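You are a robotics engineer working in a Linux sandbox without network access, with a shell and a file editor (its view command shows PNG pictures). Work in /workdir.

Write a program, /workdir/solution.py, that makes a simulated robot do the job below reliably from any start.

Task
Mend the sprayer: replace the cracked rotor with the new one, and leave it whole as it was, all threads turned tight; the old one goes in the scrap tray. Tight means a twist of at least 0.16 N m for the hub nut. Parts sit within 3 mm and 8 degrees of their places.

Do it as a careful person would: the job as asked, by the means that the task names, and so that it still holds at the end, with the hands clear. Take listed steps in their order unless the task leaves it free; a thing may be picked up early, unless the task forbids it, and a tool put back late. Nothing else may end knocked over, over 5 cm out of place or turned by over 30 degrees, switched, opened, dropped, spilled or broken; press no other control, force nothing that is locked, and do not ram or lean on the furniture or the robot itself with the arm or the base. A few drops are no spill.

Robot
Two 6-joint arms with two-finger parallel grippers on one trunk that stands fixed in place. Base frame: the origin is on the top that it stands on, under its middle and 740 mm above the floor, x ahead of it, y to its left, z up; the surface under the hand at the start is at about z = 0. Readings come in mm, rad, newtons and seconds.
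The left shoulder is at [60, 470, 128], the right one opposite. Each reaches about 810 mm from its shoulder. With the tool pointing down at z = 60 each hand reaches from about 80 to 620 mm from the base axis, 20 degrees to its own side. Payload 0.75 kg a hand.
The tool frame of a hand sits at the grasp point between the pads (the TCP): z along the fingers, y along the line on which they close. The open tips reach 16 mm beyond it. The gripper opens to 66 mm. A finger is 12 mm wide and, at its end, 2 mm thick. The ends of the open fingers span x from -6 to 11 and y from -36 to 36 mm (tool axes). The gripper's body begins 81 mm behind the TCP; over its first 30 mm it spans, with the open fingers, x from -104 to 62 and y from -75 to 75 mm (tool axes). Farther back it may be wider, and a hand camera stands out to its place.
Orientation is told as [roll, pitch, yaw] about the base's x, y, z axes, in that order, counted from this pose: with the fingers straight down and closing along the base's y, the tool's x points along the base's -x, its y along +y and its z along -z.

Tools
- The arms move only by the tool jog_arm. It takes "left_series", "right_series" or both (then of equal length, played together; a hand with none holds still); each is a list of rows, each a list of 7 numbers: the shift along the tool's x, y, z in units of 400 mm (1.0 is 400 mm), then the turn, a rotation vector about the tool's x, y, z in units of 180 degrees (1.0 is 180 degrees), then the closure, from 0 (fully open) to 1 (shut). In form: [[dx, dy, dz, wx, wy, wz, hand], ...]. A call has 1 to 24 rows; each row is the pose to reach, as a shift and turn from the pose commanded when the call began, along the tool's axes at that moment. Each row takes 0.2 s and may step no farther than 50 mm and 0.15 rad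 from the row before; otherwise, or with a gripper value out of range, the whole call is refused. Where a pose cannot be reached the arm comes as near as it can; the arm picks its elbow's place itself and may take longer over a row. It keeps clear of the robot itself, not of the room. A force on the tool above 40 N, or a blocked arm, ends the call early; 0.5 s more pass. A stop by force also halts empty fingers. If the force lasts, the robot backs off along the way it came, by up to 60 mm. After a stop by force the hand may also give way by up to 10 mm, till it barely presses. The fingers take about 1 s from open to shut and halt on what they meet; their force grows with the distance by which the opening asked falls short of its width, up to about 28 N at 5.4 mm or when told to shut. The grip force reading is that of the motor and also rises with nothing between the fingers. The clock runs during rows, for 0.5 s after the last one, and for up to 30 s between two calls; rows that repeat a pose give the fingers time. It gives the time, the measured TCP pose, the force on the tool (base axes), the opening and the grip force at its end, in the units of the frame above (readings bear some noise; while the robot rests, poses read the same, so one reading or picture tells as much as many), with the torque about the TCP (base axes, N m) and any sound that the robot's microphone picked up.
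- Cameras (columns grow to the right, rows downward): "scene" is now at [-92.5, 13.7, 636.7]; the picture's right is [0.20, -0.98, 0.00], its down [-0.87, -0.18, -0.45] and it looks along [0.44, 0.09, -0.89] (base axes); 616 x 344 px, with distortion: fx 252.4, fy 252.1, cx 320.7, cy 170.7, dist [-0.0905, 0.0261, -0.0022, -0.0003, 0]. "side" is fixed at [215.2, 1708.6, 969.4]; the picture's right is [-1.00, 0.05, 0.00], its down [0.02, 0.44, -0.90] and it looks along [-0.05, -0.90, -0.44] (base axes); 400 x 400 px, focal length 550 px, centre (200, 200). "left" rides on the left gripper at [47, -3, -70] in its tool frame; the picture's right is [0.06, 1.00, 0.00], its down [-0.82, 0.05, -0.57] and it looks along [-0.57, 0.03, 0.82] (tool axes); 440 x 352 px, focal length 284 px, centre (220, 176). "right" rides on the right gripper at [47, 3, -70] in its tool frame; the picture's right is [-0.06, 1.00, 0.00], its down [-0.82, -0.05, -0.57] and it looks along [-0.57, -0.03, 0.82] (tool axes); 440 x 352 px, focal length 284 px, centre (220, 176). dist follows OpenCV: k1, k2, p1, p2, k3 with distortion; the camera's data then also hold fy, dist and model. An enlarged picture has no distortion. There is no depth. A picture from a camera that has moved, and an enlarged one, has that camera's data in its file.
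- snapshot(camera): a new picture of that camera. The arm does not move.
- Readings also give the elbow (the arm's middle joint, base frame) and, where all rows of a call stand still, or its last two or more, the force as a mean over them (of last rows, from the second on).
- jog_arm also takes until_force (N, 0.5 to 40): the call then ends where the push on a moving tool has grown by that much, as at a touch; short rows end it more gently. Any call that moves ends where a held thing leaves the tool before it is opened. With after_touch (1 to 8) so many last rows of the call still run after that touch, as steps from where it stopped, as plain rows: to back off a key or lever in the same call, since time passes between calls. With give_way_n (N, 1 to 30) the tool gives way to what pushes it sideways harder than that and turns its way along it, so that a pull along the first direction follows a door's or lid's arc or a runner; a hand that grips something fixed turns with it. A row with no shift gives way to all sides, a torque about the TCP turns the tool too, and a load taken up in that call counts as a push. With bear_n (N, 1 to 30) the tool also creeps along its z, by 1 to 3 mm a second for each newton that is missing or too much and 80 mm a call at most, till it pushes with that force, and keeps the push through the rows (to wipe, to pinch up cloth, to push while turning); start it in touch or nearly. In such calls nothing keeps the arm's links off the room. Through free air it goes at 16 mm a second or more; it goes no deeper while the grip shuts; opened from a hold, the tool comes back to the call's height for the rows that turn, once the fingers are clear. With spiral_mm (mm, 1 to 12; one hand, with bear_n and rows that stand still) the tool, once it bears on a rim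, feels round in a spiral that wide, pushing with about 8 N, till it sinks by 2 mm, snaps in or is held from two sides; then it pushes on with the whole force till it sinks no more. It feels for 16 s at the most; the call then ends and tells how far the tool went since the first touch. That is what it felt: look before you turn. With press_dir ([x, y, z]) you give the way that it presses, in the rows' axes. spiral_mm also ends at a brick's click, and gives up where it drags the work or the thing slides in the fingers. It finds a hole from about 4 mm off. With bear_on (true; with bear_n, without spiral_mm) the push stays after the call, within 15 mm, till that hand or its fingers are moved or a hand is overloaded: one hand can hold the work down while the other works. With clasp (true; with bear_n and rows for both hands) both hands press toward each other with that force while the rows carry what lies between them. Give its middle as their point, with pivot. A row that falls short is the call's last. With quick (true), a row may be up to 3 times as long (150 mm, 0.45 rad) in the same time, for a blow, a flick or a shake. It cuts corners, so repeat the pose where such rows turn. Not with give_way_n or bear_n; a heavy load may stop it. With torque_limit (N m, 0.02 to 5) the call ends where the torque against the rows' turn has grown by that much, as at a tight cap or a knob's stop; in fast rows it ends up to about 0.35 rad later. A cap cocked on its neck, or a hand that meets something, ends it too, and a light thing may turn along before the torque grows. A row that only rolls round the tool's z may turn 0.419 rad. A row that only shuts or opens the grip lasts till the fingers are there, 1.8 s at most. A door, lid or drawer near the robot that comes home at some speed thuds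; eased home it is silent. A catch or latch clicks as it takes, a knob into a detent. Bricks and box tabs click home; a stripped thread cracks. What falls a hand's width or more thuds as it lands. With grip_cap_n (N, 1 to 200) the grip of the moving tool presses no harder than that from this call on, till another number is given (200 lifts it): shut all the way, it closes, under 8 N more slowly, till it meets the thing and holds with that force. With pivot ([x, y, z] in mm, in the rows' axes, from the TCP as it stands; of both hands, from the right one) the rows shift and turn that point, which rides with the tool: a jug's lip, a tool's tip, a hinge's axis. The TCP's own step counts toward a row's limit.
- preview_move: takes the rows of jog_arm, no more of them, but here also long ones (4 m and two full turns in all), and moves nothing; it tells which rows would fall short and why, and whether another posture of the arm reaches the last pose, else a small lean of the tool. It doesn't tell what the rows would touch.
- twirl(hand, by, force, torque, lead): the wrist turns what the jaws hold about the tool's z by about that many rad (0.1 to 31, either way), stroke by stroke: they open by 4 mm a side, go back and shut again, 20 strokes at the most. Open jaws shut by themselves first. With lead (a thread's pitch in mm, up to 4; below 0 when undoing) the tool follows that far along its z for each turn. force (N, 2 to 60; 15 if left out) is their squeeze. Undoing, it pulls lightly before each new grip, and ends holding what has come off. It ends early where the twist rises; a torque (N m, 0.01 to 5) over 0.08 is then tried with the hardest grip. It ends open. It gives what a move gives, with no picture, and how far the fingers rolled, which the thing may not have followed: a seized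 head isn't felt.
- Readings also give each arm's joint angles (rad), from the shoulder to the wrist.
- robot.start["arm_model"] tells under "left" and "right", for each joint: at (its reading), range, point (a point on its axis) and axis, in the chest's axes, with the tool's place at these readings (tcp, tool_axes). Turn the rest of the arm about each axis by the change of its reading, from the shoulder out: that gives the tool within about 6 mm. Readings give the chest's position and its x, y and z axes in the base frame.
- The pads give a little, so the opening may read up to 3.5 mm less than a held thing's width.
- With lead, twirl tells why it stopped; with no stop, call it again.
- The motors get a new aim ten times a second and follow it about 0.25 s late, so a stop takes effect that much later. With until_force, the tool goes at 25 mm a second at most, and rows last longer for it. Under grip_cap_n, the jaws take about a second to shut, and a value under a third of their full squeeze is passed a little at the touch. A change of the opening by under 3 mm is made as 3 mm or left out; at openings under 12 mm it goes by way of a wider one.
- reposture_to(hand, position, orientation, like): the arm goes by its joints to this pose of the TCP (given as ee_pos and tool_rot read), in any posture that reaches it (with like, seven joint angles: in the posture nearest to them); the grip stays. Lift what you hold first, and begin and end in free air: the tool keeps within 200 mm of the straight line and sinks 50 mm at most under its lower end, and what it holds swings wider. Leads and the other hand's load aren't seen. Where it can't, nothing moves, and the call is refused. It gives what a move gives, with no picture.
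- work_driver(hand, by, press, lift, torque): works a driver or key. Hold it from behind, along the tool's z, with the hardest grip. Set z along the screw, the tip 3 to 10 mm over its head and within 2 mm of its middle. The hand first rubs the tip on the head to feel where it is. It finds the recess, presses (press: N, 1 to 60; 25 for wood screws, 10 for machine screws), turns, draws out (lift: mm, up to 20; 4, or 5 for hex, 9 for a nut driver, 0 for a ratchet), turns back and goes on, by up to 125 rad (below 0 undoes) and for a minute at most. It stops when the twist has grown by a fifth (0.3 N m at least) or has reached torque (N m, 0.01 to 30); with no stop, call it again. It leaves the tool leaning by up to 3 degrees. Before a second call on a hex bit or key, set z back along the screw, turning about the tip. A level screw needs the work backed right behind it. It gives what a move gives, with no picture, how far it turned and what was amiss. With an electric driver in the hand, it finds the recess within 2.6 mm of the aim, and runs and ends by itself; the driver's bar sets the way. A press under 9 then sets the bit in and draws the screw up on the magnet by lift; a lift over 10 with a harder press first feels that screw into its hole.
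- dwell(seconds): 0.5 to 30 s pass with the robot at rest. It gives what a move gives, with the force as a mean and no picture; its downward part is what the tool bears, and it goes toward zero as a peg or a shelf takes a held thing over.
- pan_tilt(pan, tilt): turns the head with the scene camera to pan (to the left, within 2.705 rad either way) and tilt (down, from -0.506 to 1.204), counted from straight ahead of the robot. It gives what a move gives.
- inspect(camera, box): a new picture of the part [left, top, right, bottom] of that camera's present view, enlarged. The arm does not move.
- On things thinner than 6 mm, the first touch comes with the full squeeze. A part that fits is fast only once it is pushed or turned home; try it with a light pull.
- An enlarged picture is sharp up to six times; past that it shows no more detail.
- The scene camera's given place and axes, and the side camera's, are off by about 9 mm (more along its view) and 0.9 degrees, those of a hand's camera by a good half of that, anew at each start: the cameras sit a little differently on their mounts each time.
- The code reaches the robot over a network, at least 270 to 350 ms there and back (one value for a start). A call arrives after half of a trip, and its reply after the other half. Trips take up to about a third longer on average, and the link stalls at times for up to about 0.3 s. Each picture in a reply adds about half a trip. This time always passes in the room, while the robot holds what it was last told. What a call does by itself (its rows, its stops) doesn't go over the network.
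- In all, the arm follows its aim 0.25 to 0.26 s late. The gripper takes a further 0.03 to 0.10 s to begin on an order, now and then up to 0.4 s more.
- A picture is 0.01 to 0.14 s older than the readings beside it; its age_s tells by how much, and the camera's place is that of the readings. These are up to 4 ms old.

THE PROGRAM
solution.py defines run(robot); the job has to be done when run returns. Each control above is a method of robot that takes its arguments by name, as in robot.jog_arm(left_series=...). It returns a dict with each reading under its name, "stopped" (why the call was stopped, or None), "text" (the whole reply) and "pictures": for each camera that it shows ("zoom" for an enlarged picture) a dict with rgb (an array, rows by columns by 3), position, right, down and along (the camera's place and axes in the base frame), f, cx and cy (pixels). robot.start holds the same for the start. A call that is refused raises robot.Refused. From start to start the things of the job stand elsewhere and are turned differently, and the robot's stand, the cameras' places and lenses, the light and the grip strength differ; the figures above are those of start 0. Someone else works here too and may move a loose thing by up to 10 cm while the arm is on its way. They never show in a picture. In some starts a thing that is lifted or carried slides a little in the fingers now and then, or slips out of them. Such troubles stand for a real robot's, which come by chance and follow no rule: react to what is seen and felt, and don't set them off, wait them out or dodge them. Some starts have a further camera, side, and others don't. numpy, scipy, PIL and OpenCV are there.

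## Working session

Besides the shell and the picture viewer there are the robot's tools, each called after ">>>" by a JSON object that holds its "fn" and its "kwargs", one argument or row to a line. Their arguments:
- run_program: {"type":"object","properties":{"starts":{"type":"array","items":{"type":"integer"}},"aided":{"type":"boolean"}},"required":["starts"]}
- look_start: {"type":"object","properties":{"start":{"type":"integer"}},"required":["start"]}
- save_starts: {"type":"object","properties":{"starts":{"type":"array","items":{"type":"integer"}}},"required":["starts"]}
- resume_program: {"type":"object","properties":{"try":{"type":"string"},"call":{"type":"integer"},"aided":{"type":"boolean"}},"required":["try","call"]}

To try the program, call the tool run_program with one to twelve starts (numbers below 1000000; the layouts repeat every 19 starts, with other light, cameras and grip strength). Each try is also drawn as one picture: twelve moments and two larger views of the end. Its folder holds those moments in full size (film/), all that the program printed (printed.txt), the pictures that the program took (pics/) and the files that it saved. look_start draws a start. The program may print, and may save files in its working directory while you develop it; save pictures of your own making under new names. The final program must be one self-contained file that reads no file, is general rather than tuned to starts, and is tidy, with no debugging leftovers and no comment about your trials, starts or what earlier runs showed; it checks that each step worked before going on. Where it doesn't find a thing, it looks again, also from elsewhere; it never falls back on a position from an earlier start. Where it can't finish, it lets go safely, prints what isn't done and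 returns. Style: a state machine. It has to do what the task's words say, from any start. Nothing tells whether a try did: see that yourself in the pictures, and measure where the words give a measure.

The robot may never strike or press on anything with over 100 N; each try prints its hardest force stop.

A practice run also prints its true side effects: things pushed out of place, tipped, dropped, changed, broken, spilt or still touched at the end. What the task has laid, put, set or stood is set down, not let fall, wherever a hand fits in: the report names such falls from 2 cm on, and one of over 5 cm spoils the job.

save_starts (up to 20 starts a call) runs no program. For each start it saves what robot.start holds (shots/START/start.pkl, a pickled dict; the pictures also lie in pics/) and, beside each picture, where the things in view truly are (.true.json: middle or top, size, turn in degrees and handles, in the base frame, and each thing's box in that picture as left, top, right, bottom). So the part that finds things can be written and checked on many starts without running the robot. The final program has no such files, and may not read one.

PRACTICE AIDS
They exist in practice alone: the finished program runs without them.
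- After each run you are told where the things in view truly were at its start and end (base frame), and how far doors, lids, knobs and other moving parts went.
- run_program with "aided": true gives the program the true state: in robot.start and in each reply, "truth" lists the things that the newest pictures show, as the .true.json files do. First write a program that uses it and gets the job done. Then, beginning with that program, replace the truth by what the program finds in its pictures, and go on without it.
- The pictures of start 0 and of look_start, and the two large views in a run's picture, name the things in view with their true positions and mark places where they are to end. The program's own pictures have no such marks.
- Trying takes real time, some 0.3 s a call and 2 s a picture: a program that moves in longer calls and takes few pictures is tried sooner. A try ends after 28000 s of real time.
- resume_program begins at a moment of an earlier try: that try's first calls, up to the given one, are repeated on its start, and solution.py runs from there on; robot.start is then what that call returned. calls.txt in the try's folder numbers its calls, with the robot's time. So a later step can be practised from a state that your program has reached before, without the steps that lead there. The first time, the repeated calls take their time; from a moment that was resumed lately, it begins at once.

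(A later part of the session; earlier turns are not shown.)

```bash
cd /workdir && cat src/p4.py
```

```text
# ---------------------------------------------------------------- the job

ON_TABLE = (12, 12, 4, 0.01, 0.01, 0.4)
ON_SPINDLE = (2, 2, 4, 0.01, 0.01, 0.4)
IN_HAND = (3, 1.5, 4, 0.015, 0.06, 0.3)
HIGH, STROKE, ROLL_END = 325.0, 5.2, 2.6
TIGHT, SEATED = 0.27, 0.42

# High stands for a hand: x, distance to its own side and tilt.
REST_STAND = (220, 340, 0.3)
TABLE_STANDS = [(260, 230, 0.25), (120, 270, 0.3), REST_STAND, (350, 360, 0.3)]
SPRAYER_STANDS = [(260, 130, -0.1), (360, 180, -0.15), (170, 170, -0.1)]


def convincing(sighting):
    return sighting.edged > 0.55 and sighting.fill > 0.6 and sighting.spill < 0.4 and sighting.play < 4


class Job:
    """The state machine: each state does one step, checks it and returns the next state."""

    def __init__(self, robot):
        self.left, self.right = Arm(robot, 'left'), Arm(robot, 'right')
        self.room, self.disc, self.rotor_heading = Room(), None, None
        self.places, self.still_to_do = {}, {
            'take the sprayer apart', 'put the cracked rotor in the tray', 'fit the new rotor',
            'fit the thrust ring', 'tighten the hub nut'}

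    def run(self):
        state, troubles = self.survey, Counter()
        while state:
            try:
                state = state()
            except Trouble as trouble:
                print('%s: %s' % (state.__name__, trouble))
                troubles[state] += 1
                if troubles[state] > 1:
                    raise
                self.recover()

    # ---- states

    def survey(self):
        for arm in (self.right, self.left):
            self.learn_camera(arm)
        for arm in (self.right, self.left):
            self.learn_arm(arm)
            if arm is self.right:
                self.withdraw(arm)
        for view in self.room.views:
            part = NEW if view.arm is self.left else TRAY
            if part not in self.places:
                self.spot(view, part, view.ground([view.size / 2], 0)[0], 400)
        view = self.room.views[-1]
        for part in (OLD, RING, NUT):
            self.places[part] = self.disc.at_height(part.seat)
        if not self.spot(view, OLD, self.places[OLD].p, 6):
            raise Trouble('the cracked rotor is not seen on the sprayer')
        self.rotor_heading = self.places[OLD].heading
        self.room.sprayer = upright(self.disc.p, self.rotor_heading)
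        self.room.update()
        return self.unscrew_nut

    def unscrew_nut(self):
        arm = self.left
        for _ in range(14):
            height = self.grip_nut(arm, -ROLL_END)
            low = arm.pose.p[2]
            arm.roll(-STROKE, rest=4, bear_n=3, press_dir=[0, 0, -1])
            if height > THREAD_START - 3 and arm.pose.p[2] < low + 10:
                self.pull(arm)
            if arm.pose.p[2] > low + 5:
                self.room.sprayer_top = STUD_TOP
                self.room.update()
                self.lift(arm)
                return self.park_nut
            self.leave_nut(arm)
        raise Trouble('the nut does not come off')

    def park_nut(self):
        self.park(self.left, NUT)
        return self.park_ring

    def park_ring(self):
        self.park(self.left, RING)
        return self.scrap_old_rotor

    def scrap_old_rotor(self):
        arm = self.right
        self.withdraw(self.left)
        if not arm.part:
            self.find(arm, TRAY)
        self.take(arm, OLD)
        self.still_to_do.discard('take the sprayer apart')
        for _ in range(4):
            tray = self.places[TRAY]
            goal = self.best_goal(arm, tray.at_height(tray.p[2] + TRAY_FLOOR))
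            self.room.travel(arm, goal.shifted(UP * 75))
            view = self.look_at_load(arm)
            if not self.spot(view, TRAY, tray.p, 130):
                self.find(arm, TRAY)
            elif span(self.places[TRAY].p - tray.p) < 12:
                break
        else:
            raise Trouble('the tray is not seen twice in the same place')
        tray = self.places[TRAY]
        self.set_down(arm, tray.at_height(tray.p[2] + TRAY_FLOOR))
        if not self.in_tray(self.places[OLD]):
            raise Trouble('the cracked rotor does not lie in the tray')
        self.still_to_do.discard('put the cracked rotor in the tray')
        self.withdraw(arm)
        return self.fit_new_rotor

    def fit_new_rotor(self):
        self.fit_on_spindle(self.left, NEW)
        self.still_to_do.discard('fit the new rotor')
        return self.fit_ring

    def fit_ring(self):
        self.fit_on_spindle(self.left, RING)
        self.still_to_do.discard('fit the thrust ring')
        return self.start_nut

    def start_nut(self):
        arm = self.left
        self.take(arm, NUT)
        heading = self.heading_for_roll(arm, ROLL_END)
        self.insert(arm, self.disc.at_height(THREAD_START), STUD_TOP, heading)
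        arm.roll(STROKE, step=0.25, rest=2, bear_n=4)
        low = arm.pose.p[2]
        self.pull(arm)
        if arm.pose.p[2] > low + 5:
            raise Trouble('the thread did not catch')
        self.leave_nut(arm)
        return self.tighten_nut

    def tighten_nut(self):
        arm = self.left
        for _ in range(14):
            near_seat = self.grip_nut(arm, ROLL_END) < NUT.seat + 2.5
            arm.roll(STROKE, step=0.22 if near_seat else 0.4, bear_n=2, torque_limit=0.15)
            twist = self.snug(arm) if arm.stopped else 0.0
            self.leave_nut(arm)
            if twist > TIGHT:
                print('hub nut tightened to a reading of %.2f N m' % twist)
                return self.check
        raise Trouble('the nut does not get tight')

    def check(self):
        arm = self.left
        arm.grip(0.0)
        arm.shift(UP * 40)
        self.room.travel(arm, self.lookout_over(arm, self.disc.at_height(175), self.rotor_heading))
        view = self.look(arm)
        for part in (NUT, NEW):
            if not self.spot(view, part, self.disc.at_height(part.seat).p, 6) or not self.seated(part):
                raise Trouble('the %s is not seen in its place' % part.name)
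        self.still_to_do.discard('tighten the hub nut')
        self.withdraw(arm)
        return None

    # ---- getting to know the cameras, the arms and the room

    def lookouts(self, arm, stands=TABLE_STANDS + SPRAYER_STANDS):
        """High poses from which a hand sees its side of the table."""
        return [downward((x, arm.outward * y, HIGH), arm.inward, tilt) for x, y, tilt in stands]

    def withdraw(self, arm):
        self.room.travel(arm, *self.lookouts(arm, [REST_STAND]))

    def learn_camera(self, arm):
        """Colour balance and mount of a hand camera, from pictures of the table."""
        views = []
        arm.grip(0.0)
        for pose in self.lookouts(arm, TABLE_STANDS):
            self.room.travel(arm, pose)
            views.append(arm.look())
        arm.balance, arm.fingers, arm.open_view = colour_balance(views), find_fingers(views), views[0]
        arm.calibrate()
        self.room.views += views

    def learn_arm(self, arm):
        """Find the sprayer and calibrate the arm on its disc from several sides."""
        for pose in self.lookouts(arm, SPRAYER_STANDS):
            self.room.travel(arm, pose)
            view = arm.look()
            self.room.views.append(view)
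            if any(self.meet_disc(arm, arm.zoom(view, spot, 100), Pose(spot), 3) for spot in ring_spots(view)):
                break
        else:
            raise Trouble('the sprayer is not found')
        heading = arm.inward
        stands = [(arm.outward * 90, 215, heading), (0, 180, heading + arm.outward), (0, 180, heading)]
        for aside, z, turned in stands[::1 if arm is self.left else 2]:
            self.room.travel(arm, self.lookout_over(arm, self.disc.shifted((0, aside, z - DISC_Z)), turned))
            view = arm.look()
            self.room.views.append(view)
            self.meet_disc(arm, view, self.disc, 1)
        if len(arm.disc_fits) < 2:
            raise Trouble('the filter disc is not seen well enough')

    def meet_disc(self, arm, view, guess, doubt):
        """Fit the disc in this picture, calibrate the arm anew and lay the work frame by it."""
        camera = fit_disc(view, guess, doubt)
        if camera is None:
            return False
        if not arm.disc_fits:
            seen = view.camera @ camera.inv() @ guess
            arm.first_disc = upright(seen.at_height(DISC_Z).p, seen.heading)
        arm.disc_fits.append((view, camera.inv() @ guess))
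        arm.calibrate()
        self.disc = self.room.sprayer = arm.disc().at_height(DISC_Z)
        for each in (self.left, self.right):
            if each.disc_fits:
                each.anchor(self.disc @ each.disc().inv())
        self.room.rebuild()
        return True

    # ---- looking

    def look(self, arm):
        """A new picture; near the sprayer its disc corrects the hand's pose."""
        view = arm.look()
        if span(arm.pose.p - self.disc.p) < 100 and arm.pose.p[2] < 230:
            camera = fit_disc(view, self.disc, 0)
            if camera and np.linalg.norm(camera.p - view.camera.p) < 15:
                arm.anchor(camera @ view.camera.inv() @ arm.nudge)
                view.camera = camera
        return view

    def lookout_over(self, arm, place, heading):
        """The most upright reachable tool pose at a place, with this heading or the opposite one."""
        for tilt, turn in itertools.product(np.arange(0, -0.7, -0.1), (0, np.pi)):
            pose = downward(place.p, heading + turn, tilt)
            if arm.at_ease(pose):
                return pose
        raise Trouble('the %s arm cannot get over there' % arm.side)

    def on_spindle(self, point):
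        return span(point - self.disc.p) < 8 and point[2] > DISC_Z

    def seated(self, part):
        pose = self.places[part]
        return span(pose.p - self.disc.p) < 2.5 and abs(pose.p[2] - part.seat) < 2 and pose.lean < 0.1

    def in_tray(self, pose):
        ends = (self.places[TRAY].inv() @ pose).apply([(-125, 0, 0), (125, 0, 0)])
        return (abs(ends) < (165, 52, 14)).all()

    def spot(self, view, part, around, reach):
        """Look for a part near a point in this picture and note its place."""
        arm, known, mounted, guesses = view.arm, self.places.get(part), self.on_spindle(around), []
        covers = [(arm.part, arm.pose @ arm.hold)] if arm.part else []
        if mounted:
            covers += [(other, pose) for other, pose in self.places.items()
                       if self.on_spindle(pose.p) and pose.p[2] > around[2] + 5]
            covers += [] if part is NUT else [(SPINDLE, self.disc.at_height(0))]
        if known and np.linalg.norm(known.p - around) < reach:
            guesses.append(known)
        for guess in itertools.chain(guesses, footprints(view, part, around, reach, covers)):
            sighting = fit_part(view, part, guess, ON_SPINDLE if mounted else ON_TABLE, covers)
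            if convincing(sighting):
                self.places[part] = upright(sighting.pose.p, sighting.pose.heading)
                return True
        return False

    def find(self, arm, part):
        """Look for a part on the table: over its last place, and then from elsewhere."""
        known, stands = self.places.get(part), self.lookouts(arm)
        if known:
            heading = arm.inward
            stands = [downward(known.at_height(z).p, heading + turn, tilt)
                      for z, turn, tilt in ((240, 0, 0.4), (240, 1.2, 0.4), (200, 0, 0), (200, -1.2, 0))] + stands
        for stand in filter(arm.at_ease, stands):
            self.room.travel(arm, stand)
            view = self.look(arm)
            if self.spot(view, part, view.ground([view.size / 2], 0)[0], 350):
                return
        raise Trouble('the %s is not found' % part.name)

    def look_at_load(self, arm):
        """See how the part sits in the fingers now."""
        view, part, pose = self.look(arm), arm.part, arm.pose @ arm.hold
        threaded = part is not NUT and self.on_spindle(pose.p) and pose.p[2] + part.levels[-1] < STUD_TOP
        covers = [(SPINDLE, self.disc.at_height(0))] if threaded else []
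        for slide in (0, 5, 10):
            sighting = fit_part(view, part, pose.shifted(-UP * slide), IN_HAND, covers)
            if convincing(sighting):
                arm.hold = arm.pose.inv() @ sighting.pose
                break
        return view

    # ---- handling

    def grip_pose(self, part, pose, heading, tilt=0.0):
        ahead, height = part.pad
        return downward(pose.p + UP * height, heading, tilt) @ Pose((-ahead, 0, -PAD_Z))

    def crowding(self, arm, goal):
        """How far hand and camera would reach into what stands around this pose."""
        return self.room.intrusion(goal.apply(HAND_POINTS[HAND_POINTS[:, 2] < -30]), 0)

    def choose_grip(self, arm, part):
        """The heading and tilt with which the part is best taken."""
        pose, usual, choices = self.places[part], arm.inward, []
        rise = STUD_TOP + 15 - pose.p[2] if self.on_spindle(pose.p) else 70
        headings = pose.heading + np.array([0, np.pi]) if part.period == np.pi else usual + np.arange(8) * TURN / 8
        for heading, tilt in itertools.product(headings, np.arange(-0.6, 0.61, 0.1)):
            grip = self.grip_pose(part, pose, heading, tilt)
            if arm.at_ease(grip) and arm.at_ease(grip.shifted(UP * rise)):
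                choices.append((self.crowding(arm, grip) + 100 * abs(tilt) + 2 * abs(wrap(heading - usual)), heading, tilt))
        if not choices:
            raise Trouble('the %s is out of reach' % part.name)
        return min(choices)[1:]

    def take(self, arm, part):
        """Pick a part up, looking again on the way down, unless the hand holds it already."""
        if arm.part is part:
            return
        arm.release()
        if part not in self.places:
            self.find(arm, part)
        for _ in range(5):
            if self.approach(arm, part):
                break
        else:
            raise Trouble('the %s does not stay in view' % part.name)
        self.close_on(arm, part)
        self.lift(arm)

    def approach(self, arm, part):
        """Bring the open fingers around a part; false if it is not where it was."""
        heading, tilt = self.choose_grip(arm, part)
        mounted = self.on_spindle(self.places[part].p)
        hover = self.room.sprayer_top + 10 - self.places[part].p[2] if mounted else 65
        for rise in (hover, 25, 0):
            before = self.places[part]
            if part.period == np.pi:
                heading += wrap(before.heading - heading, np.pi)
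            goal = self.grip_pose(part, before, heading, tilt).shifted(UP * rise)
            if rise == hover:
                self.room.travel(arm, goal)
            else:
                arm.toward(goal.shifted(UP * 2), step=6, until_force=12)
                arm.settle(goal, *((2, 4) if rise else (1, 1.5)))
            view = self.look(arm)
            found = self.spot(view, part, before.p, 6 if mounted else 130)
            turned = abs(wrap(self.places[part].heading - before.heading, np.pi)) if part.period == np.pi else 0
            if not found or turned > 0.15 or span(self.places[part].p - before.p) > (25 if rise == hover else 6):
                arm.shift(UP * (hover - rise))
                if not found and not mounted:
                    self.find(arm, part)
                return False
        arm.settle(self.grip_pose(part, self.places[part], heading, tilt), 1.5, 1.5)
        return True

    def close_on(self, arm, part):
        hold = arm.pose.inv() @ self.places[part]
        if part.period != np.pi:
            spare = self.places[part].heading - arm.pose.heading
            hold = hold @ upright((0, 0, 0), (wrap(spare, part.period) if part.period else 0) - spare)
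        arm.grip(1.0)
        if abs(arm.opening - part.width) > 2.8:
            width = arm.opening
            arm.release()
            raise Trouble('the fingers shut to %.0f mm, which is not the %s' % (width, part.name))
        arm.part, arm.hold = part, Pose(hold.p * (1, 0, 1), hold.R)
        del self.places[part]

    def lift(self, arm):
        """Raise the held part straight up till it is clear."""
        start = arm.pose
        pose = start @ arm.hold
        rise = STUD_TOP + 12 - pose.p[2] if self.on_spindle(pose.p) else 50
        for _ in range(10):
            left = start.p[2] + rise - arm.pose.p[2]
            if left < 3:
                self.look_at_load(arm)
                return
            arm.toward(start.at_height(arm.pose.p[2] + min(left + 2, 20)), step=5)
            arm.check_hold()
        raise Trouble('the %s is stuck' % arm.part.name)

    def best_goal(self, arm, place, heading=None):
        """The tool pose that puts the held part at this place, turned as suits the arm."""
        if arm.part.period == np.pi:
            turns = place.heading + np.array([0, np.pi])
        else:
            usual = arm.inward if heading is None else heading
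            turns = usual - (upright((0, 0, 0), 0) @ arm.hold.inv()).heading + (np.arange(8) * TURN / 8 if heading is None else np.zeros(1))
        goals = [upright(place.p, turn) @ arm.hold.inv() for turn in turns]
        goals = [goal for goal in goals if arm.posture(goal) is not None and arm.posture(goal.shifted(UP * 55)) is not None]
        if not goals:
            raise Trouble('the place for the %s is out of reach' % arm.part.name)
        return min(goals, key=lambda goal: self.crowding(arm, goal) + 3 * abs(wrap(goal.heading - arm.pose.heading)))

    def touch_down(self, arm, goal):
        """Lower the tool till the held part rests on something."""
        idle = 0
        while arm.pose.p[2] > goal.p[2] + 5 and idle < 3:
            before = arm.pose.p[2]
            arm.toward(goal.at_height(max(before - 7, goal.p[2] + 2)), step=2, until_force=10)
            arm.check_hold()
            idle = idle + 1 if before - arm.pose.p[2] < 1 else 0
        arm.press(-2 * UP, 8)
        arm.check_hold()

    def set_down(self, arm, place):
        """Stand the held part on a level place below the hand, let go and see where it is."""
        part, goal = arm.part, self.best_goal(arm, place)
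        arm.toward(goal.shifted(UP * 30), until_force=15)
        self.look_at_load(arm)
        goal = self.best_goal(arm, place)
        arm.toward(goal.shifted(UP * 10), step=5, until_force=12)
        self.touch_down(arm, goal)
        pose = arm.pose @ arm.hold
        if pose.p[2] > place.p[2] + 8:
            self.lift(arm)
            raise Trouble('something is in the way under the %s' % part.name)
        self.places[part] = upright(pose.at_height(place.p[2]).p, pose.heading)
        arm.release()
        arm.shift(UP * 65)
        if not self.spot(self.look(arm), part, self.places[part].p, 40):
            self.find(arm, part)

    def parking_place(self, arm):
        """A bare spot of table near the sprayer with room for the hand."""
        room = self.room
        space = room.open_space()
        for part in {NUT, RING, NEW} & self.places.keys():
            pose = self.places[part]
            if pose.p[2] < 20:
                for point in pose.apply([(x, 0, 0) for x in np.linspace(-1, 1, 9) * (part.half[0] - 20)]):
                    space = np.minimum(space, room.distance(point) - 35)
        reach = room.distance(arm.shoulder)
        cost = room.distance(self.disc.p) + 8 * np.maximum(60 - space, 0) + 5 * np.maximum(abs(reach - 340) - 120, 0)
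        choices = []
        for index in np.argsort(cost, axis=None)[:400:4]:
            place = Pose((*room.spots.reshape(-1, 2)[index], 0))
            grip = self.grip_pose(arm.part, place, arm.inward)
            if space.flat[index] > 25 and arm.at_ease(grip):
                choices.append((cost.flat[index] + 10 * self.crowding(arm, grip), index, place))
        if not choices:
            raise Trouble('there is no free spot on the table')
        return min(choices)[2]

    def park(self, arm, part):
        self.take(arm, part)
        place = self.parking_place(arm)
        self.room.travel(arm, self.best_goal(arm, place).shifted(UP * 70))
        self.set_down(arm, place)

    def insert(self, arm, seat, gate, heading=None):
        """Lower the held part over the spindle or the stud, whose top is at gate, down to its seat."""
        def goal_at(z):
            return self.best_goal(arm, seat, heading).shifted(UP * (z - seat.p[2]))

        self.room.travel(arm, goal_at(STUD_TOP + 14))
        for _ in range(3):
            for z, across in ((STUD_TOP + 8, 1.5), (gate + 4, 0.7), (gate + 3, 0.7)):
                self.look_at_load(arm)
                arm.settle(goal_at(z), across, 2.5)
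                arm.check_hold()
            self.touch_down(arm, goal_at(seat.p[2]))
            self.look_at_load(arm)
            if (arm.pose @ arm.hold).p[2] < seat.p[2] + 1.8:
                return
            arm.toward(goal_at(STUD_TOP + 14), step=5)
        raise Trouble('the %s does not go on' % arm.part.name)

    def fit_on_spindle(self, arm, part):
        self.take(arm, part)
        seat = upright(self.disc.at_height(part.seat).p, self.rotor_heading)
        self.insert(arm, seat, SHOULDER_Z)
        self.places[part] = seat
        arm.release()
        arm.shift(UP * (STUD_TOP + 30 - arm.pose.p[2]))
        if not self.spot(self.look(arm), part, seat.p, 6) or not self.seated(part):
            raise Trouble('the %s is not seen on its seat' % part.name)

    # ---- turning the nut

    def heading_for_roll(self, arm, roll):
        """The heading over the sprayer at which the last joint reads roll."""
        return np.arctan2(*(self.disc.p - arm.shoulder)[1::-1]) - arm.sense * (roll + arm.errors[5])

    def grip_nut(self, arm, roll):
        """See how high the nut stands and grip it, with the wrist wound to roll."""
        if span(arm.pose.p - self.disc.p) > 8:
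            self.room.travel(arm, downward(self.disc.at_height(175).p, arm.inward))
        if not self.spot(self.look(arm), NUT, self.places[NUT].p, 6):
            raise Trouble('the nut is not seen on the stud')
        arm.roll(arm.joints[-1] - roll)
        place = self.disc.at_height(self.places[NUT].p[2])
        goal = self.grip_pose(NUT, place, arm.pose.heading)
        if arm.pose.p[2] > goal.p[2] + 12:
            arm.toward(goal.shifted(UP * 6), step=6, until_force=12)
        arm.settle(goal, 1.2, 2.0)
        self.close_on(arm, NUT)
        return place.p[2]

    def leave_nut(self, arm):
        pose = arm.pose @ arm.hold
        self.places[NUT] = upright(self.disc.at_height(pose.p[2]).p, pose.heading)
        arm.release(0.15)

    def pull(self, arm):
        """Pull lightly at what the hand holds."""
        arm.press(3 * UP, 10)

    def snug(self, arm):
        """Turn on in small steps till the nut is at its stop; gives the twist read."""
        twist = 0.0
        for step in range(14):
            if arm.joints[-1] < arm.chain.low[-1] + 0.15:
                return 0.0
            arm.roll(0.05, rest=3)
            twist = max(twist, arm.moment[2])
            if twist > SEATED or (step == 4 and twist < 0.13):
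                break
        return twist

    # ---- when things go wrong

    def recover(self):
        for arm in (self.left, self.right):
            if arm.part and arm.opening < arm.part.width - 14:
                self.places[arm.part] = upright((arm.pose @ arm.hold).at_height(0).p, 0)
                arm.release()

    def let_go(self):
        for arm in (self.left, self.right):
            arm.release()


def run(robot):
    job = Job(robot)
    try:
        job.run()
    except (Trouble, robot.Refused) as trouble:
        print('Giving up: %s. Not done: %s.' % (trouble, ', '.join(sorted(job.still_to_do))))
        job.let_go()
```

```bash
cd /workdir && cat src/dbg.py; cat dev/tr.sh dev/ed.py dev/multi.py dev/refit.py dev/fric.py; ls dev runs
```

```text
# ================= debug wrapper (practice only)
import pickle, time, traceback, sys
np.set_printoptions(suppress=True, precision=1, linewidth=220)
DBG = dict(views=[], trace=open('trace.txt', 'w'), n=0, truth=None, t=0)
def note(*a):
    print(*a, file=DBG['trace']); DBG['trace'].flush()
def caller():
    return '>'.join(f.name for f in traceback.extract_stack()[:-2] if f.name not in ('<module>', 'run', '_run', 'wrapped', '_run_code', '_run_module_as_main', 'run_path', '_run_module_code', '<genexpr>', 'send', 'shift', 'look'))
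def fmt(pose):
    e = np.degrees(rotvec(rotation(-UP * pose.heading) @ pose.R @ (FLIP if pose.R[2, 2] < 0 else np.eye(3))))
    return '%s h%.0f t(%.1f %.1f)' % (pose.p, np.degrees(pose.heading), e[0], e[1])
class Spy:
    def __init__(s, r): s.r, s.start, s.Refused = r, r.start, r.Refused
    def __getattr__(s, k):
        def f(**kw):
            out = getattr(s.r, k)(**kw); DBG['n'] += 1; DBG['last'] = out; DBG['t'] = out.get('time_s', DBG['t'])
            if out.get('truth'): DBG['truth'] = out['truth']
            return out
        return f
_send = Arm.send
def send(self, steps, **o):
    q0 = self.joints
    _send(self, steps, **o)
    DBG.setdefault('moves', []).append(dict(side=self.side, q0=q0, q1=self.joints, step=steps[-1], o=o, stopped=self.stopped, f=self.force, m=self.moment, where=caller(), n=DBG['n'], part=self.part and self.part.name))
    extra = [l for l in DBG['last']['text'].split('\n') if l and not l.startswith(('left_', 'right_', 'chest', 'head', 'time_s', 'left joints', 'right joints', 'stopped'))]
    note('#%d %.0fs %s %s n%d %s | %s f%s mz%.2f o%.1f q7 %.2f %s %s' % (DBG['n'], DBG['t'], self.side[0], caller(), len(steps), ','.join(k[:5] for k in o), fmt(self.pose), self.force, self.moment[2], self.opening, self.joints[-1], (self.stopped or '')[:70], extra or ''))
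Arm.send = send
_vinit = View.__init__
def vinit(self, picture, arm):
    _vinit(self, picture, arm)
    self.id = len(DBG['views']); self.fits = []; self.truth = DBG['truth']; self.call = DBG['n']; self.where = caller(); self.tool = arm.pose
    DBG['views'].append(self); note('#%d   view %d' % (DBG['n'], self.id))
View.__init__ = vinit
_fit_part = fit_part
def fit_part(view, part, guess, doubt, covers=()):
    s = _fit_part(view, part, guess, doubt, covers); view.fits.append((part.name, guess.p, guess.R, s.pose.p, s.pose.R, doubt, [(a.name, b.p, b.R) for a, b in covers]))
    t = [x for x in (view.truth or []) if x['name'] == part.name]
    note('      fit v%d %s %s edged %.2f fill %.2f spill %.2f play %.1f' % (view.id, part.name, fmt(s.pose), s.edged, s.fill, s.spill, s.play), ('hold %s' % (view.arm.pose.inv() @ s.pose).p) if doubt is IN_HAND else '', ('TRUE %s y%s t%s' % (t[0]['centre'], t[0]['yaw'], t[0].get('tilt'))) if t else '')
    return s
_fit_disc = fit_disc
def fit_disc(view, disc, doubt):
    c = _fit_disc(view, disc, doubt)
    note('      disc v%d' % view.id, c and ((c @ view.camera.inv()).apply(view.tool.p) - view.tool.p, np.degrees(rotvec(c.R @ view.camera.R.T))))
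    return c
_run = run
def run(robot):
    t0 = time.time()
    jobs = []
    _init = Job.__init__
    def init(self, r): _init(self, r); jobs.append(self)
    Job.__init__ = init
    try: _run(Spy(robot))
    finally:
        j = jobs[0]
        note('disc', j.disc and fmt(j.disc), 'cpu', time.process_time())
        for a in (j.left, j.right): note(a.side, np.degrees(a.errors[:6]), a.errors[6:9], np.degrees(a.errors[9:12]), a.errors[12:], a.balance.round(2).tolist())
        pickle.dump(dict(views=[dict(id=v.id, call=v.call, side=v.arm.side, where=v.where, rgb=v.rgb, K=v.K, cam=(v.camera.p, v.camera.R), tool=(v.tool.p, v.tool.R), mount=(v.arm.mount_of(v).p, v.arm.mount_of(v).R), opening=v.opening, balance=v.arm.balance, fits=v.fits, truth=v.truth) for v in DBG['views']],
                         moves=DBG.get('moves'), start={k: v for k, v in robot.start.items() if k != 'pictures'}, carved=j.room.carved, heights=j.room.heights, disc=j.disc and (j.disc.p, j.disc.R)), open('log.pkl', 'wb'))
#!/bin/bash
# tr.sh RUN from to : compact trace between call numbers
f=$(ls -d /workdir/runs/${1/\//_start}*|head -1)/trace.txt
awk -v a=$2 -v b=$3 '/^#/{n=substr($1,2)+0} n>=a&&n<=b' $f | grep -v '^#[0-9]*   view' | sed -E 's/array//g; s/ +/ /g; s/\[ /[/g; s/>travel>follow/>T/; s/the commanded pose.*//; s/stopped in row/STOP/; s/\((left|right) hand\): //' | awk '{ if ($4 ~ />/) { n=split($4,p,">"); if (n>3) $4=p[1]">"p[n-1]">"p[n] } print }' | cut -c1-${4:-170}
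def edit(path, *pairs):
    s=open('/workdir/src/'+path).read()
    for a,b in zip(pairs[::2],pairs[1::2]):
        assert s.count(a)==1,(s.count(a),a)
        s=s.replace(a,b)
    open('/workdir/src/'+path,'w').write(s)
def between(path, first, last, new):
    s=open('/workdir/src/'+path).read()
    assert s.count(first)==1,(s.count(first),first)
    i=s.index(first); j=s.index(last,i+1) if last else len(s)
    open('/workdir/src/'+path,'w').write(s[:i]+new+s[j:])
"""multi.py run:id:colour ... : masks and fits"""
import sys
args=sys.argv[1:]
exec(open('/workdir/dev/show.py').read().split("if __name__")[0])
ims=[];C={}
for a in args:
    r,i,c=(a.split(':')+[None])[:3]
    if r not in C: C[r]=load(r)[1]
    v=C[r][int(i)]
    ims.append(v.rgb[:,:,::-1] if c=='raw' else draw(v,[(PARTS[f[0]],Pose(f[3],f[4])) for f in {f[0]:f for f in v.fits}.values()],c))
n=len(ims); mosaic(ims,args,'/workdir/v/a.png',cols=min(n,3) if n<=9 else 4,size=None if n<=9 else (330,264))
"""refit logged fits with the present code"""
import sys,time
args=sys.argv[1:]
exec(open('/workdir/dev/show.py').read().split("if __name__")[0])
L,V=load(args[0]); t=time.time(); n=0
for v in V:
    done=set()
    for name,gp,gR,p,R,doubt,*cov in v.fits:
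        if name in done and v.id>6: continue
        done.add(name); part=PARTS[name]; covers=[(PARTS.get(a,SPINDLE),Pose(b,c)) for a,b,c in (cov[0] if cov else [])]
        s=fit_part(v,part,Pose(gp,gR),doubt,covers); n+=1
        if len(args)>1 and s.edged>float(args[1]) and s.fill>0.8: continue
        print(v.id,name[:9],'H' if doubt[1]==1.5 else ' ',s.pose.p.round(1),(s.pose.p-p).round(1),'lean %.1f edged %.2f fill %.2f spill %.2f play %.1f'%(np.degrees(s.pose.lean),*s[1:]))
print(n,(time.time()-t)/n)
import sys,pickle,glob
exec(''.join(open('/workdir/src/p%d.py'%i).read() for i in (1,2,3)))
np.set_printoptions(suppress=True,linewidth=220,precision=2)
def series(run,side):
    L=pickle.load(open(run+'/log.pkl','rb')); ch=Chain(L['start'],side)
    out=[]; cmd=None; seg=0
    for m in L['moves']:
        if m['side']!=side: continue
        if cmd is None: cmd=ch.forward(m['q0']); qc=m['q0']
        cmd=cmd@Pose(m['step'][0],rotation(m['step'][1])); cmd=Pose(cmd.p,frame(*cmd.R.T))
        reset=bool(m['stopped']) or 'bear_n' in m['o']
        if reset: cmd=ch.forward(m['q1']); seg+=1
        qc=ch.inverse(cmd,m['q1'])
        if qc is None: cmd=ch.forward(m['q1']); seg+=1; continue
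        tool,J=ch.forward(m['q1'],True); J=J.copy(); J[:3]*=0.2
        tau=J.T@np.r_[m['f'],m['m']]
        out.append(dict(m,e=qc-m['q1'],dq=m['q1']-m['q0'],tau=tau,seg=seg,reset=reset,J=J,tool=tool))
    return ch,out
if __name__=='__main__':
    ch,S=series(sys.argv[1],sys.argv[2])
    for s in S[int(sys.argv[3]):int(sys.argv[4])]:
        print(s['n'],s['seg'],s['where'].split('>')[-1][:7].ljust(7),'dq',(s['dq']*1000).round().astype(int),'e',(s['e']*1000).round().astype(int),'tau',s['tau'].round(2))
dev:
d1.py
d10.py
d11.py
d2.py
d3.py
d4.py
d5.py
d6.py
d7.py
d7b.py
d8.py
d9.py
disc.py
e1.py
e2.py
e3.py
e4.py
e5.py
e6.py
e7.py
e8.py
e9.py
ed.py
fric.py
kin.py
layouts.py
lib0.py
lib1.py
map.py
mos.py
multi.py
refit.py
show.py
t0.py
t1.py
tr.sh

runs:
002_start0
003_start0
004_start0
004_start8
005_start0
006_start0
007_start0
008_start0
009_start0
010_start12
010_start17
010_start2
010_start5
010_start7
010_start8
011_start0
012_start0
013_start0
014_start0
015_start0
016_start1
016_start10
016_start12
016_start3
016_start4
016_start8
017_start19
017_start20
017_start21
017_start24
017_start25
017_start26
017_start27
017_start28
017_start30
017_start32
017_start33
017_start36
018_start36
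```

View /workdir/start0/pics/000_scene.png

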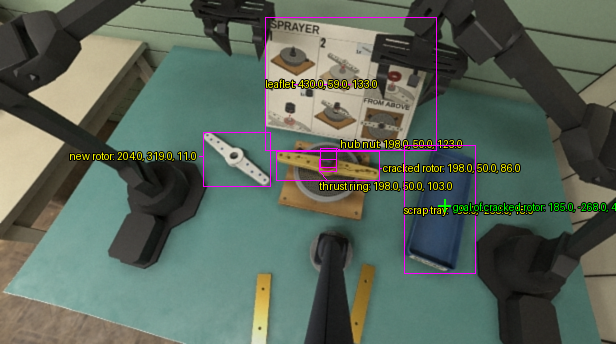

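```bash
cd /workdir && ls runs/017_start26 runs/017_start26/film | head -40; cat dev/layouts.py | head -30; cat dev/show.py; for r in runs/017_start*; do echo $r; grep -E "hold \[" $r/trace.txt | sed -E 's/.*fit v([0-9]+) ([a-z]+ [a-z]+) .* (t\([^)]*\)) edged ([0-9.]+).*hold (\[[^]]*\]).*/\2 \5/; s/ +/ /g' | awk '{n=$1; $1="";$2=""; if (n!=p) printf "\n  %s:", n; p=n; printf "%s", $0} END{print ""}' | sed -E 's/ +/ /g; s/\[ /[/g' | cut -c1-200; done 2>/dev/null | head -120
```

```text
runs/017_start26:
calls.txt
film
film.png
log.pkl
pics
printed.txt
solution.py
trace.txt

runs/017_start26/film:
00_0s.png
01_23s.png
02_63s.png
03_89s.png
04_112s.png
05_143s.png
06_206s.png
07_257s.png
08_321s.png
09_396s.png
10_547s.png
11_634s.png
import json,glob,pickle,numpy as np
def layout(s):
    T={}
    for f in glob.glob(f'shots/{s}/pics/*.true.json'):
        d=json.load(open(f))
        for t in (d if isinstance(d,list) else d.get('things',d)):
            T[t['name']]=t
    return T
if __name__=='__main__':
    for s in range(19):
        T=layout(s); st=pickle.load(open(f'shots/{s}/start.pkl','rb'))
        g=lambda n:(T[n]['centre'][:2],T[n]['yaw']) if n in T else None
        print(s,g('hub nut'),g('new rotor'),g('scrap tray'),g('leaflet'),np.round(st['left_ee_pos']),np.round(st['right_ee_pos']),np.round(st['chest position']))
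"""show.py RUN ids... [-m colour] : views with fitted silhouettes"""
import sys,pickle,glob
exec(''.join(open('/workdir/src/p%d.py'%i).read() for i in (1,2,3,4)))
sys.path.insert(0,'/workdir/dev'); from mos import mosaic
np.set_printoptions(suppress=True,linewidth=200,precision=2)
PARTS={p.name:p for p in (NUT,RING,OLD,NEW,TRAY)}
class FakeArm:
    def mount_of(s,v): return v.mount
def load(run):
    d=sorted(glob.glob('/workdir/runs/%s*'%run.replace('/','_start')))[0]
    L=pickle.load(open(d+'/log.pkl','rb')); V=[]
    for e in L['views']:
        v=View.__new__(View); v.__dict__.update(e); v.camera=Pose(*e['cam']); v.mount=Pose(*e['mount']); v.tool=Pose(*e['tool']); v.size=np.array(v.rgb.shape[1::-1])
        v.arm=FakeArm(); v.arm.balance=e['balance']; v.arm.pose=v.tool; V.append(v)
    return L,V
def draw(v,fits,colour=None):
    im=v.rgb[:,:,::-1].copy(); yy,xx=np.mgrid[:352,:440]; px=np.c_[xx.ravel(),yy.ravel()]
    if colour: m=v.mask(colour); im[m]=im[m]//2+np.array([127,0,127],np.uint8)
    cont=lambda m,c: cv2.drawContours(im,cv2.findContours(m.astype(np.uint8),cv2.RETR_LIST,cv2.CHAIN_APPROX_NONE)[0],-1,c,1)
    cont(~v.clear(),(255,128,0))
    for part,pose in fits: cont((outside(v,px,part,pose)<0).reshape(352,440),(0,255,0))
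    return im
if __name__=='__main__':
    a=sys.argv[2:]; colour=None
    if '-m' in a: i=a.index('-m'); colour=a[i+1]; del a[i:i+2]
    L,V=load(sys.argv[1]); ids=[]
    for t in a: ids+= list(range(int(t.split('-')[0]),int(t.split('-')[1])+1)) if '-' in t else [int(t)]
    ids=[i for i in ids if i<len(V)]
    ims=[draw(V[i],[(PARTS[f[0]],Pose(f[3],f[4])) for f in {f[0]:f for f in V[i].fits}.values()],colour) for i in ids]
    n=len(ids); mosaic(ims,ids,'/workdir/v/a.png',cols=min(n,3) if n<=9 else 4,size=None if n<=6 else (330,264))
runs/017_start19

 hub: [-0.7 -1. 25.4] [-0.8 -0.8 25.7]
 thrust: [2.8 -0. 19.3] [3. 0.1 19.9]
 cracked: [1.8 0.1 22.3] [2.5 -0.4 22. ] [2.2 -0.5 23.1] [2.5 -0.7 22.7]
 new: [4.3 -0.1 20.2] [4.4 -0.8 20.6] [5.2 -0.1 20.9] [4.3 -1.1 20.3] [4.6 -0.2 19.9]
 thrust: [3.1 -0. 20.8] [2.8 0.2 21.2] [2.8 -0.4 21.6] [2.3 -0.1 21.1] [2.5 -0.1 21.3]
 hub: [-0.1 -0.1 22.9] [0.5 -1.5 23. ] [0.1 -1. 23.2] [-0.2 -1.4 23.2] [-0.4 -1.5 23.3]
runs/017_start20

 hub: [-1.8 -1.6 22.9] [-2.1 -1.3 23. ]
 thrust: [3.2 -0. 20.6] [2.8 -0.2 21. ]
 cracked: [5. 0.3 19.6] [6.9 0.9 19.3] [6.3 0.9 18.6] [7.2 2.2 18.9]
 new: [2.3 0.3 21.5] [1.4 0.4 20.9] [2.5 -1. 20.1] [2.1 -0.7 20.9] [2.4 -0.6 21.2]
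 thrust: [2.7 0.4 20.5] [2.4 0. 19.5] [2.7 0.1 20.1] [2.8 0.2 20.2] [2.7 0.2 20. ]
 hub: [-0.3 -0.4 24.1] [0.7 -1.4 23.7] [0.7 -1.8 23.7] [0.8 -1.9 23.6] [1.1 -1.6 23.5]
runs/017_start21

 hub: [1.7 1.5 24.2] [1.5 1.6 25.1]
 thrust: [2.1 0.1 19.1] [1.7 0.4 20.2]
 cracked: [1. -0.1 22.1] [1.1 1.9 22.2] [1.2 2. 22. ] [1.3 1.8 21.7]
 new: [3. 0.5 19.7] [1.2 0.5 19.6] [2.2 -0. 20.5] [2.2 0. 19.7] [2.5 0.2 19.8]
 thrust: [1.9 0.3 20.6] [1.5 0.5 20.1] [2.7 0.9 21.6] [2.4 0.1 20.5] [2.3 0.2 20. ]
 hub: [-1.3 0.2 23.4] [-0.3 1.2 22.5] [-0.9 1.8 23.2] [-0.6 1.7 23.3] [-1.6 1.5 23.8]
runs/017_start24

 hub: [2.5 1. 28.2] [1.9 0.1 28.8]
 thrust: [3.1 0.2 19.3] [3.2 0.4 19.9]
 cracked: [1.2 0.4 18.7] [11.3 1.3 19.6] [11. 1. 20.1]
 new: [2.9 0.3 19.9] [3.4 0.1 19.9] [3.4 0. 20.1] [3.4 0.2 20.3] [3.6 0.5 20. ]
 thrust: [2.8 0.6 20.6] [2.8 1. 20.4] [2.7 0.3 21. ] [3. 0.5 20.8] [3.1 0.5 20.8]
 hub: [0.2 0.6 36.6] [0.6 1.5 36.3] [0.5 1.8 37.1] [0.6 1.6 36.6] [0.3 0.9 36.9]
runs/017_start25

 hub: [2.4 0.6 24.9] [2.2 0.5 25.2]
 thrust: [3.6 -0.4 19.8] [3.6 -0.7 20.7]
 cracked: [1.1 -0.4 21.5] [2. 1.3 20.6] [1.7 1.2 20.9]
 new: [2.4 -0.3 20.3] [2.4 -0.6 20.4] [2.6 -0.3 20.5] [2.5 -0.3 21.8] [2.7 -0.1 20.2]
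 thrust: [1.6 -0.1 21.3] [1.1 0.1 20.9] [1.6 -0. 21.5] [1.7 -0.5 21.1] [2. -0.3 21. ]
 hub: [-1. -0.2 23.2] [-0.1 0.3 22.5] [-0.7 0.9 22.7] [-0.7 1. 23.8] [-1.2 0.4 23.3]
runs/017_start26

 hub: [1.9 1.9 24.5] [0.5 0.7 27.5]
 thrust: [2. 0.8 19.6] [2.2 0.8 19.8]
 cracked: [2.5 2.3 18.9] [2.5 0.2 18.8] [2.7 0.2 19. ]
 new: [3.5 1.9 22. ] [3.2 0.7 21.7] [4.3 0.7 21.9] [4.1 0.5 21.7] [4.2 0.8 24.4]
 thrust: [2.3 0.8 20.6] [2.3 0.8 20.4] [2.7 0.9 20.5] [3.1 0.8 20.6] [2.7 0.9 20.6]
 hub: [-1.1 1. 21.9] [0. 1.8 22.4] [-0.4 2.2 22.5] [0.1 1.7 22.7] [0.3 1.9 22.8]
runs/017_start27

 hub: [0.9 0.4 25.6] [1.4 -0.3 27.4]
 thrust: [3.9 -0.1 23.1] [4.2 -0.1 23.4]
 cracked: [5.3 -0.1 17.6] [7.1 -2.5 16.7] [3.9 -1.3 18.1] [6.3 -2.2 18.4] [3.3 -1.2 19.1] [3.2 -1.4 18.9] [2.6 -1.1 19.3] [2.9 -1. 20.5] [2.9 -1.3 18.9]
runs/017_start28

 hub: [-1.1 -0.5 20.8] [-1.5 -0.5 22.8]
 thrust: [3.1 0. 21.6] [3.1 -0.1 21.6]
 cracked: [8.2 -0. 21.4] [-0.6 -1.3 24.4] [-0.6 -1.3 24.4] [7.5 -0.1 32.4] [-0.5 -1.2 24.6] [6.9 1. 27.9] [8.6 0.3 34.4]
 new: [3.2 0.1 20.1] [4.2 -0.3 20.5] [4.1 -0.2 20.6] [4.4 -0.6 20.4] [4.5 -0.1 20.3]
 thrust: [3.4 0.1 19.9] [1.5 2. 13.3] [3.5 0.1 19.7] [3.7 0.2 19.8] [3.8 0.1 19.6]
 hub: [-1.1 0.3 22.2]
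runs/017_start30

 hub: [-1.7 -0.7 24.4] [-1.4 -0.8 25.4]
 thrust: [2.3 -0. 19.4] [2.2 -0.1 20.1]
 cracked: [3.7 -0.2 21.1] [4.5 -0.1 21.3] [4.4 -0.7 21.1]
 new: [-4.5 -0.8 19.1] [-4. -0.4 19.6] [-5.1 -0.4 18.6] [-3.8 -0.5 19.1] [-3.6 -0.6 18.8]
 thrust: [2.6 -0. 20.5] [2.6 -0.3 20.2] [3.2 -0.3 20.4] [3. -0. 20.3] [2.9 -0.3 20.1]
 hub: [-1.8 0.1 23.5] [-1.2 -0.9 23.4] [-1.6 -0.7 23.6] [-1.4 -0.6 23.7] [-1.4 -1.1 23.6]
runs/017_start32

 hub: [0.1 1. 25.6] [-0.1 0.2 26. ]
 thrust: [4.6 0.4 19.5] [4.6 0.4 19.8]
 cracked: [4.3 -0.4 22.2] [2.2 1.1 21.7] [2.4 0.5 21.8] [2.5 0.6 21.6]
 new: [0.9 0.9 20. ] [0.9 0.3 20.4] [-0.1 1. 20.4] [0.3 0.5 20.1] [0.5 0.8 19.8]
 thrust: [1.8 0. 20.1] [1.6 0.2 19.7] [2.5 0.1 19.7] [2.6 -0.1 19.7] [2.1 0.1 19.9]
 hub: [1.2 0.2 23.5] [1.1 0.6 23.6] [0.9 0.9 23.6] [0.7 0.6 23.5] [1.4 0.9 23.6]
runs/017_start33

 hub: [0.6 0.1 23.3] [0.6 -0. 23.5]
 thrust: [2.8 0.3 19.6] [2.3 -0.3 20.3]
 cracked: [1.7 2.1 20.7] [15. 1.5 21.2] [14.8 1.3 21.7] [15. 0.5 22.1]
 new: [2.3 -0.2 20.1] [2.3 0. 20.8] [2.3 0.3 20.3] [2.2 0. 20.1] [2.2 0. 20.1]
 thrust: [2.7 0.7 19.4] [2.7 0.9 19.7] [3. 0.9 19.6] [3. 0.5 18.5] [3.1 0.5 19.5]
 hub: [0.6 0.4 24. ] [2. -0.2 24. ] [1.8 -0.1 23.9] [2. -0.1 23.9] [1.9 -0.1 24.2]
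runs/017_start36

 hub: [-0.2 -1. 23.3] [-0.3 -0.1 24.9]
 thrust: [3.8 0.2 20.4] [3.3 -0. 21.2]
 cracked: [7.2 -0.1 19.2] [3.4 -7.2 18.5] [-4.5 -5.5 31.3] [9.3 -2. 31.6] [3.2 -6.8 18.8] [6.8 -3. 31.2] [6.6 -0.7 36.3] [2.1 -6.3 20.3] [9.8 -2.6 29.3] [9.4 -0.3 32.4] [0.8 -6.3 21.2] [1.1 -2.9 38.1]
 new: [2. 0.2 19.8] [2.4 0.3 19.3] [2.8 -0.2 19.9] [2.9 0. 19. ] [3.1 -0. 19.1]
 thrust: [2.4 0.5 19.7] [2.2 0.5 19.1] [2.9 -0.1 19.6] [3. 0. 19.2] [3.1 0.3 19.2]
 hub: [0. 0.1 22.6] [-0.3 -0.7 22.3] [-0.5 -0.4 22.8] [-0.6 -0.5 22.8] [-1.5 -0.4 22.6]
```

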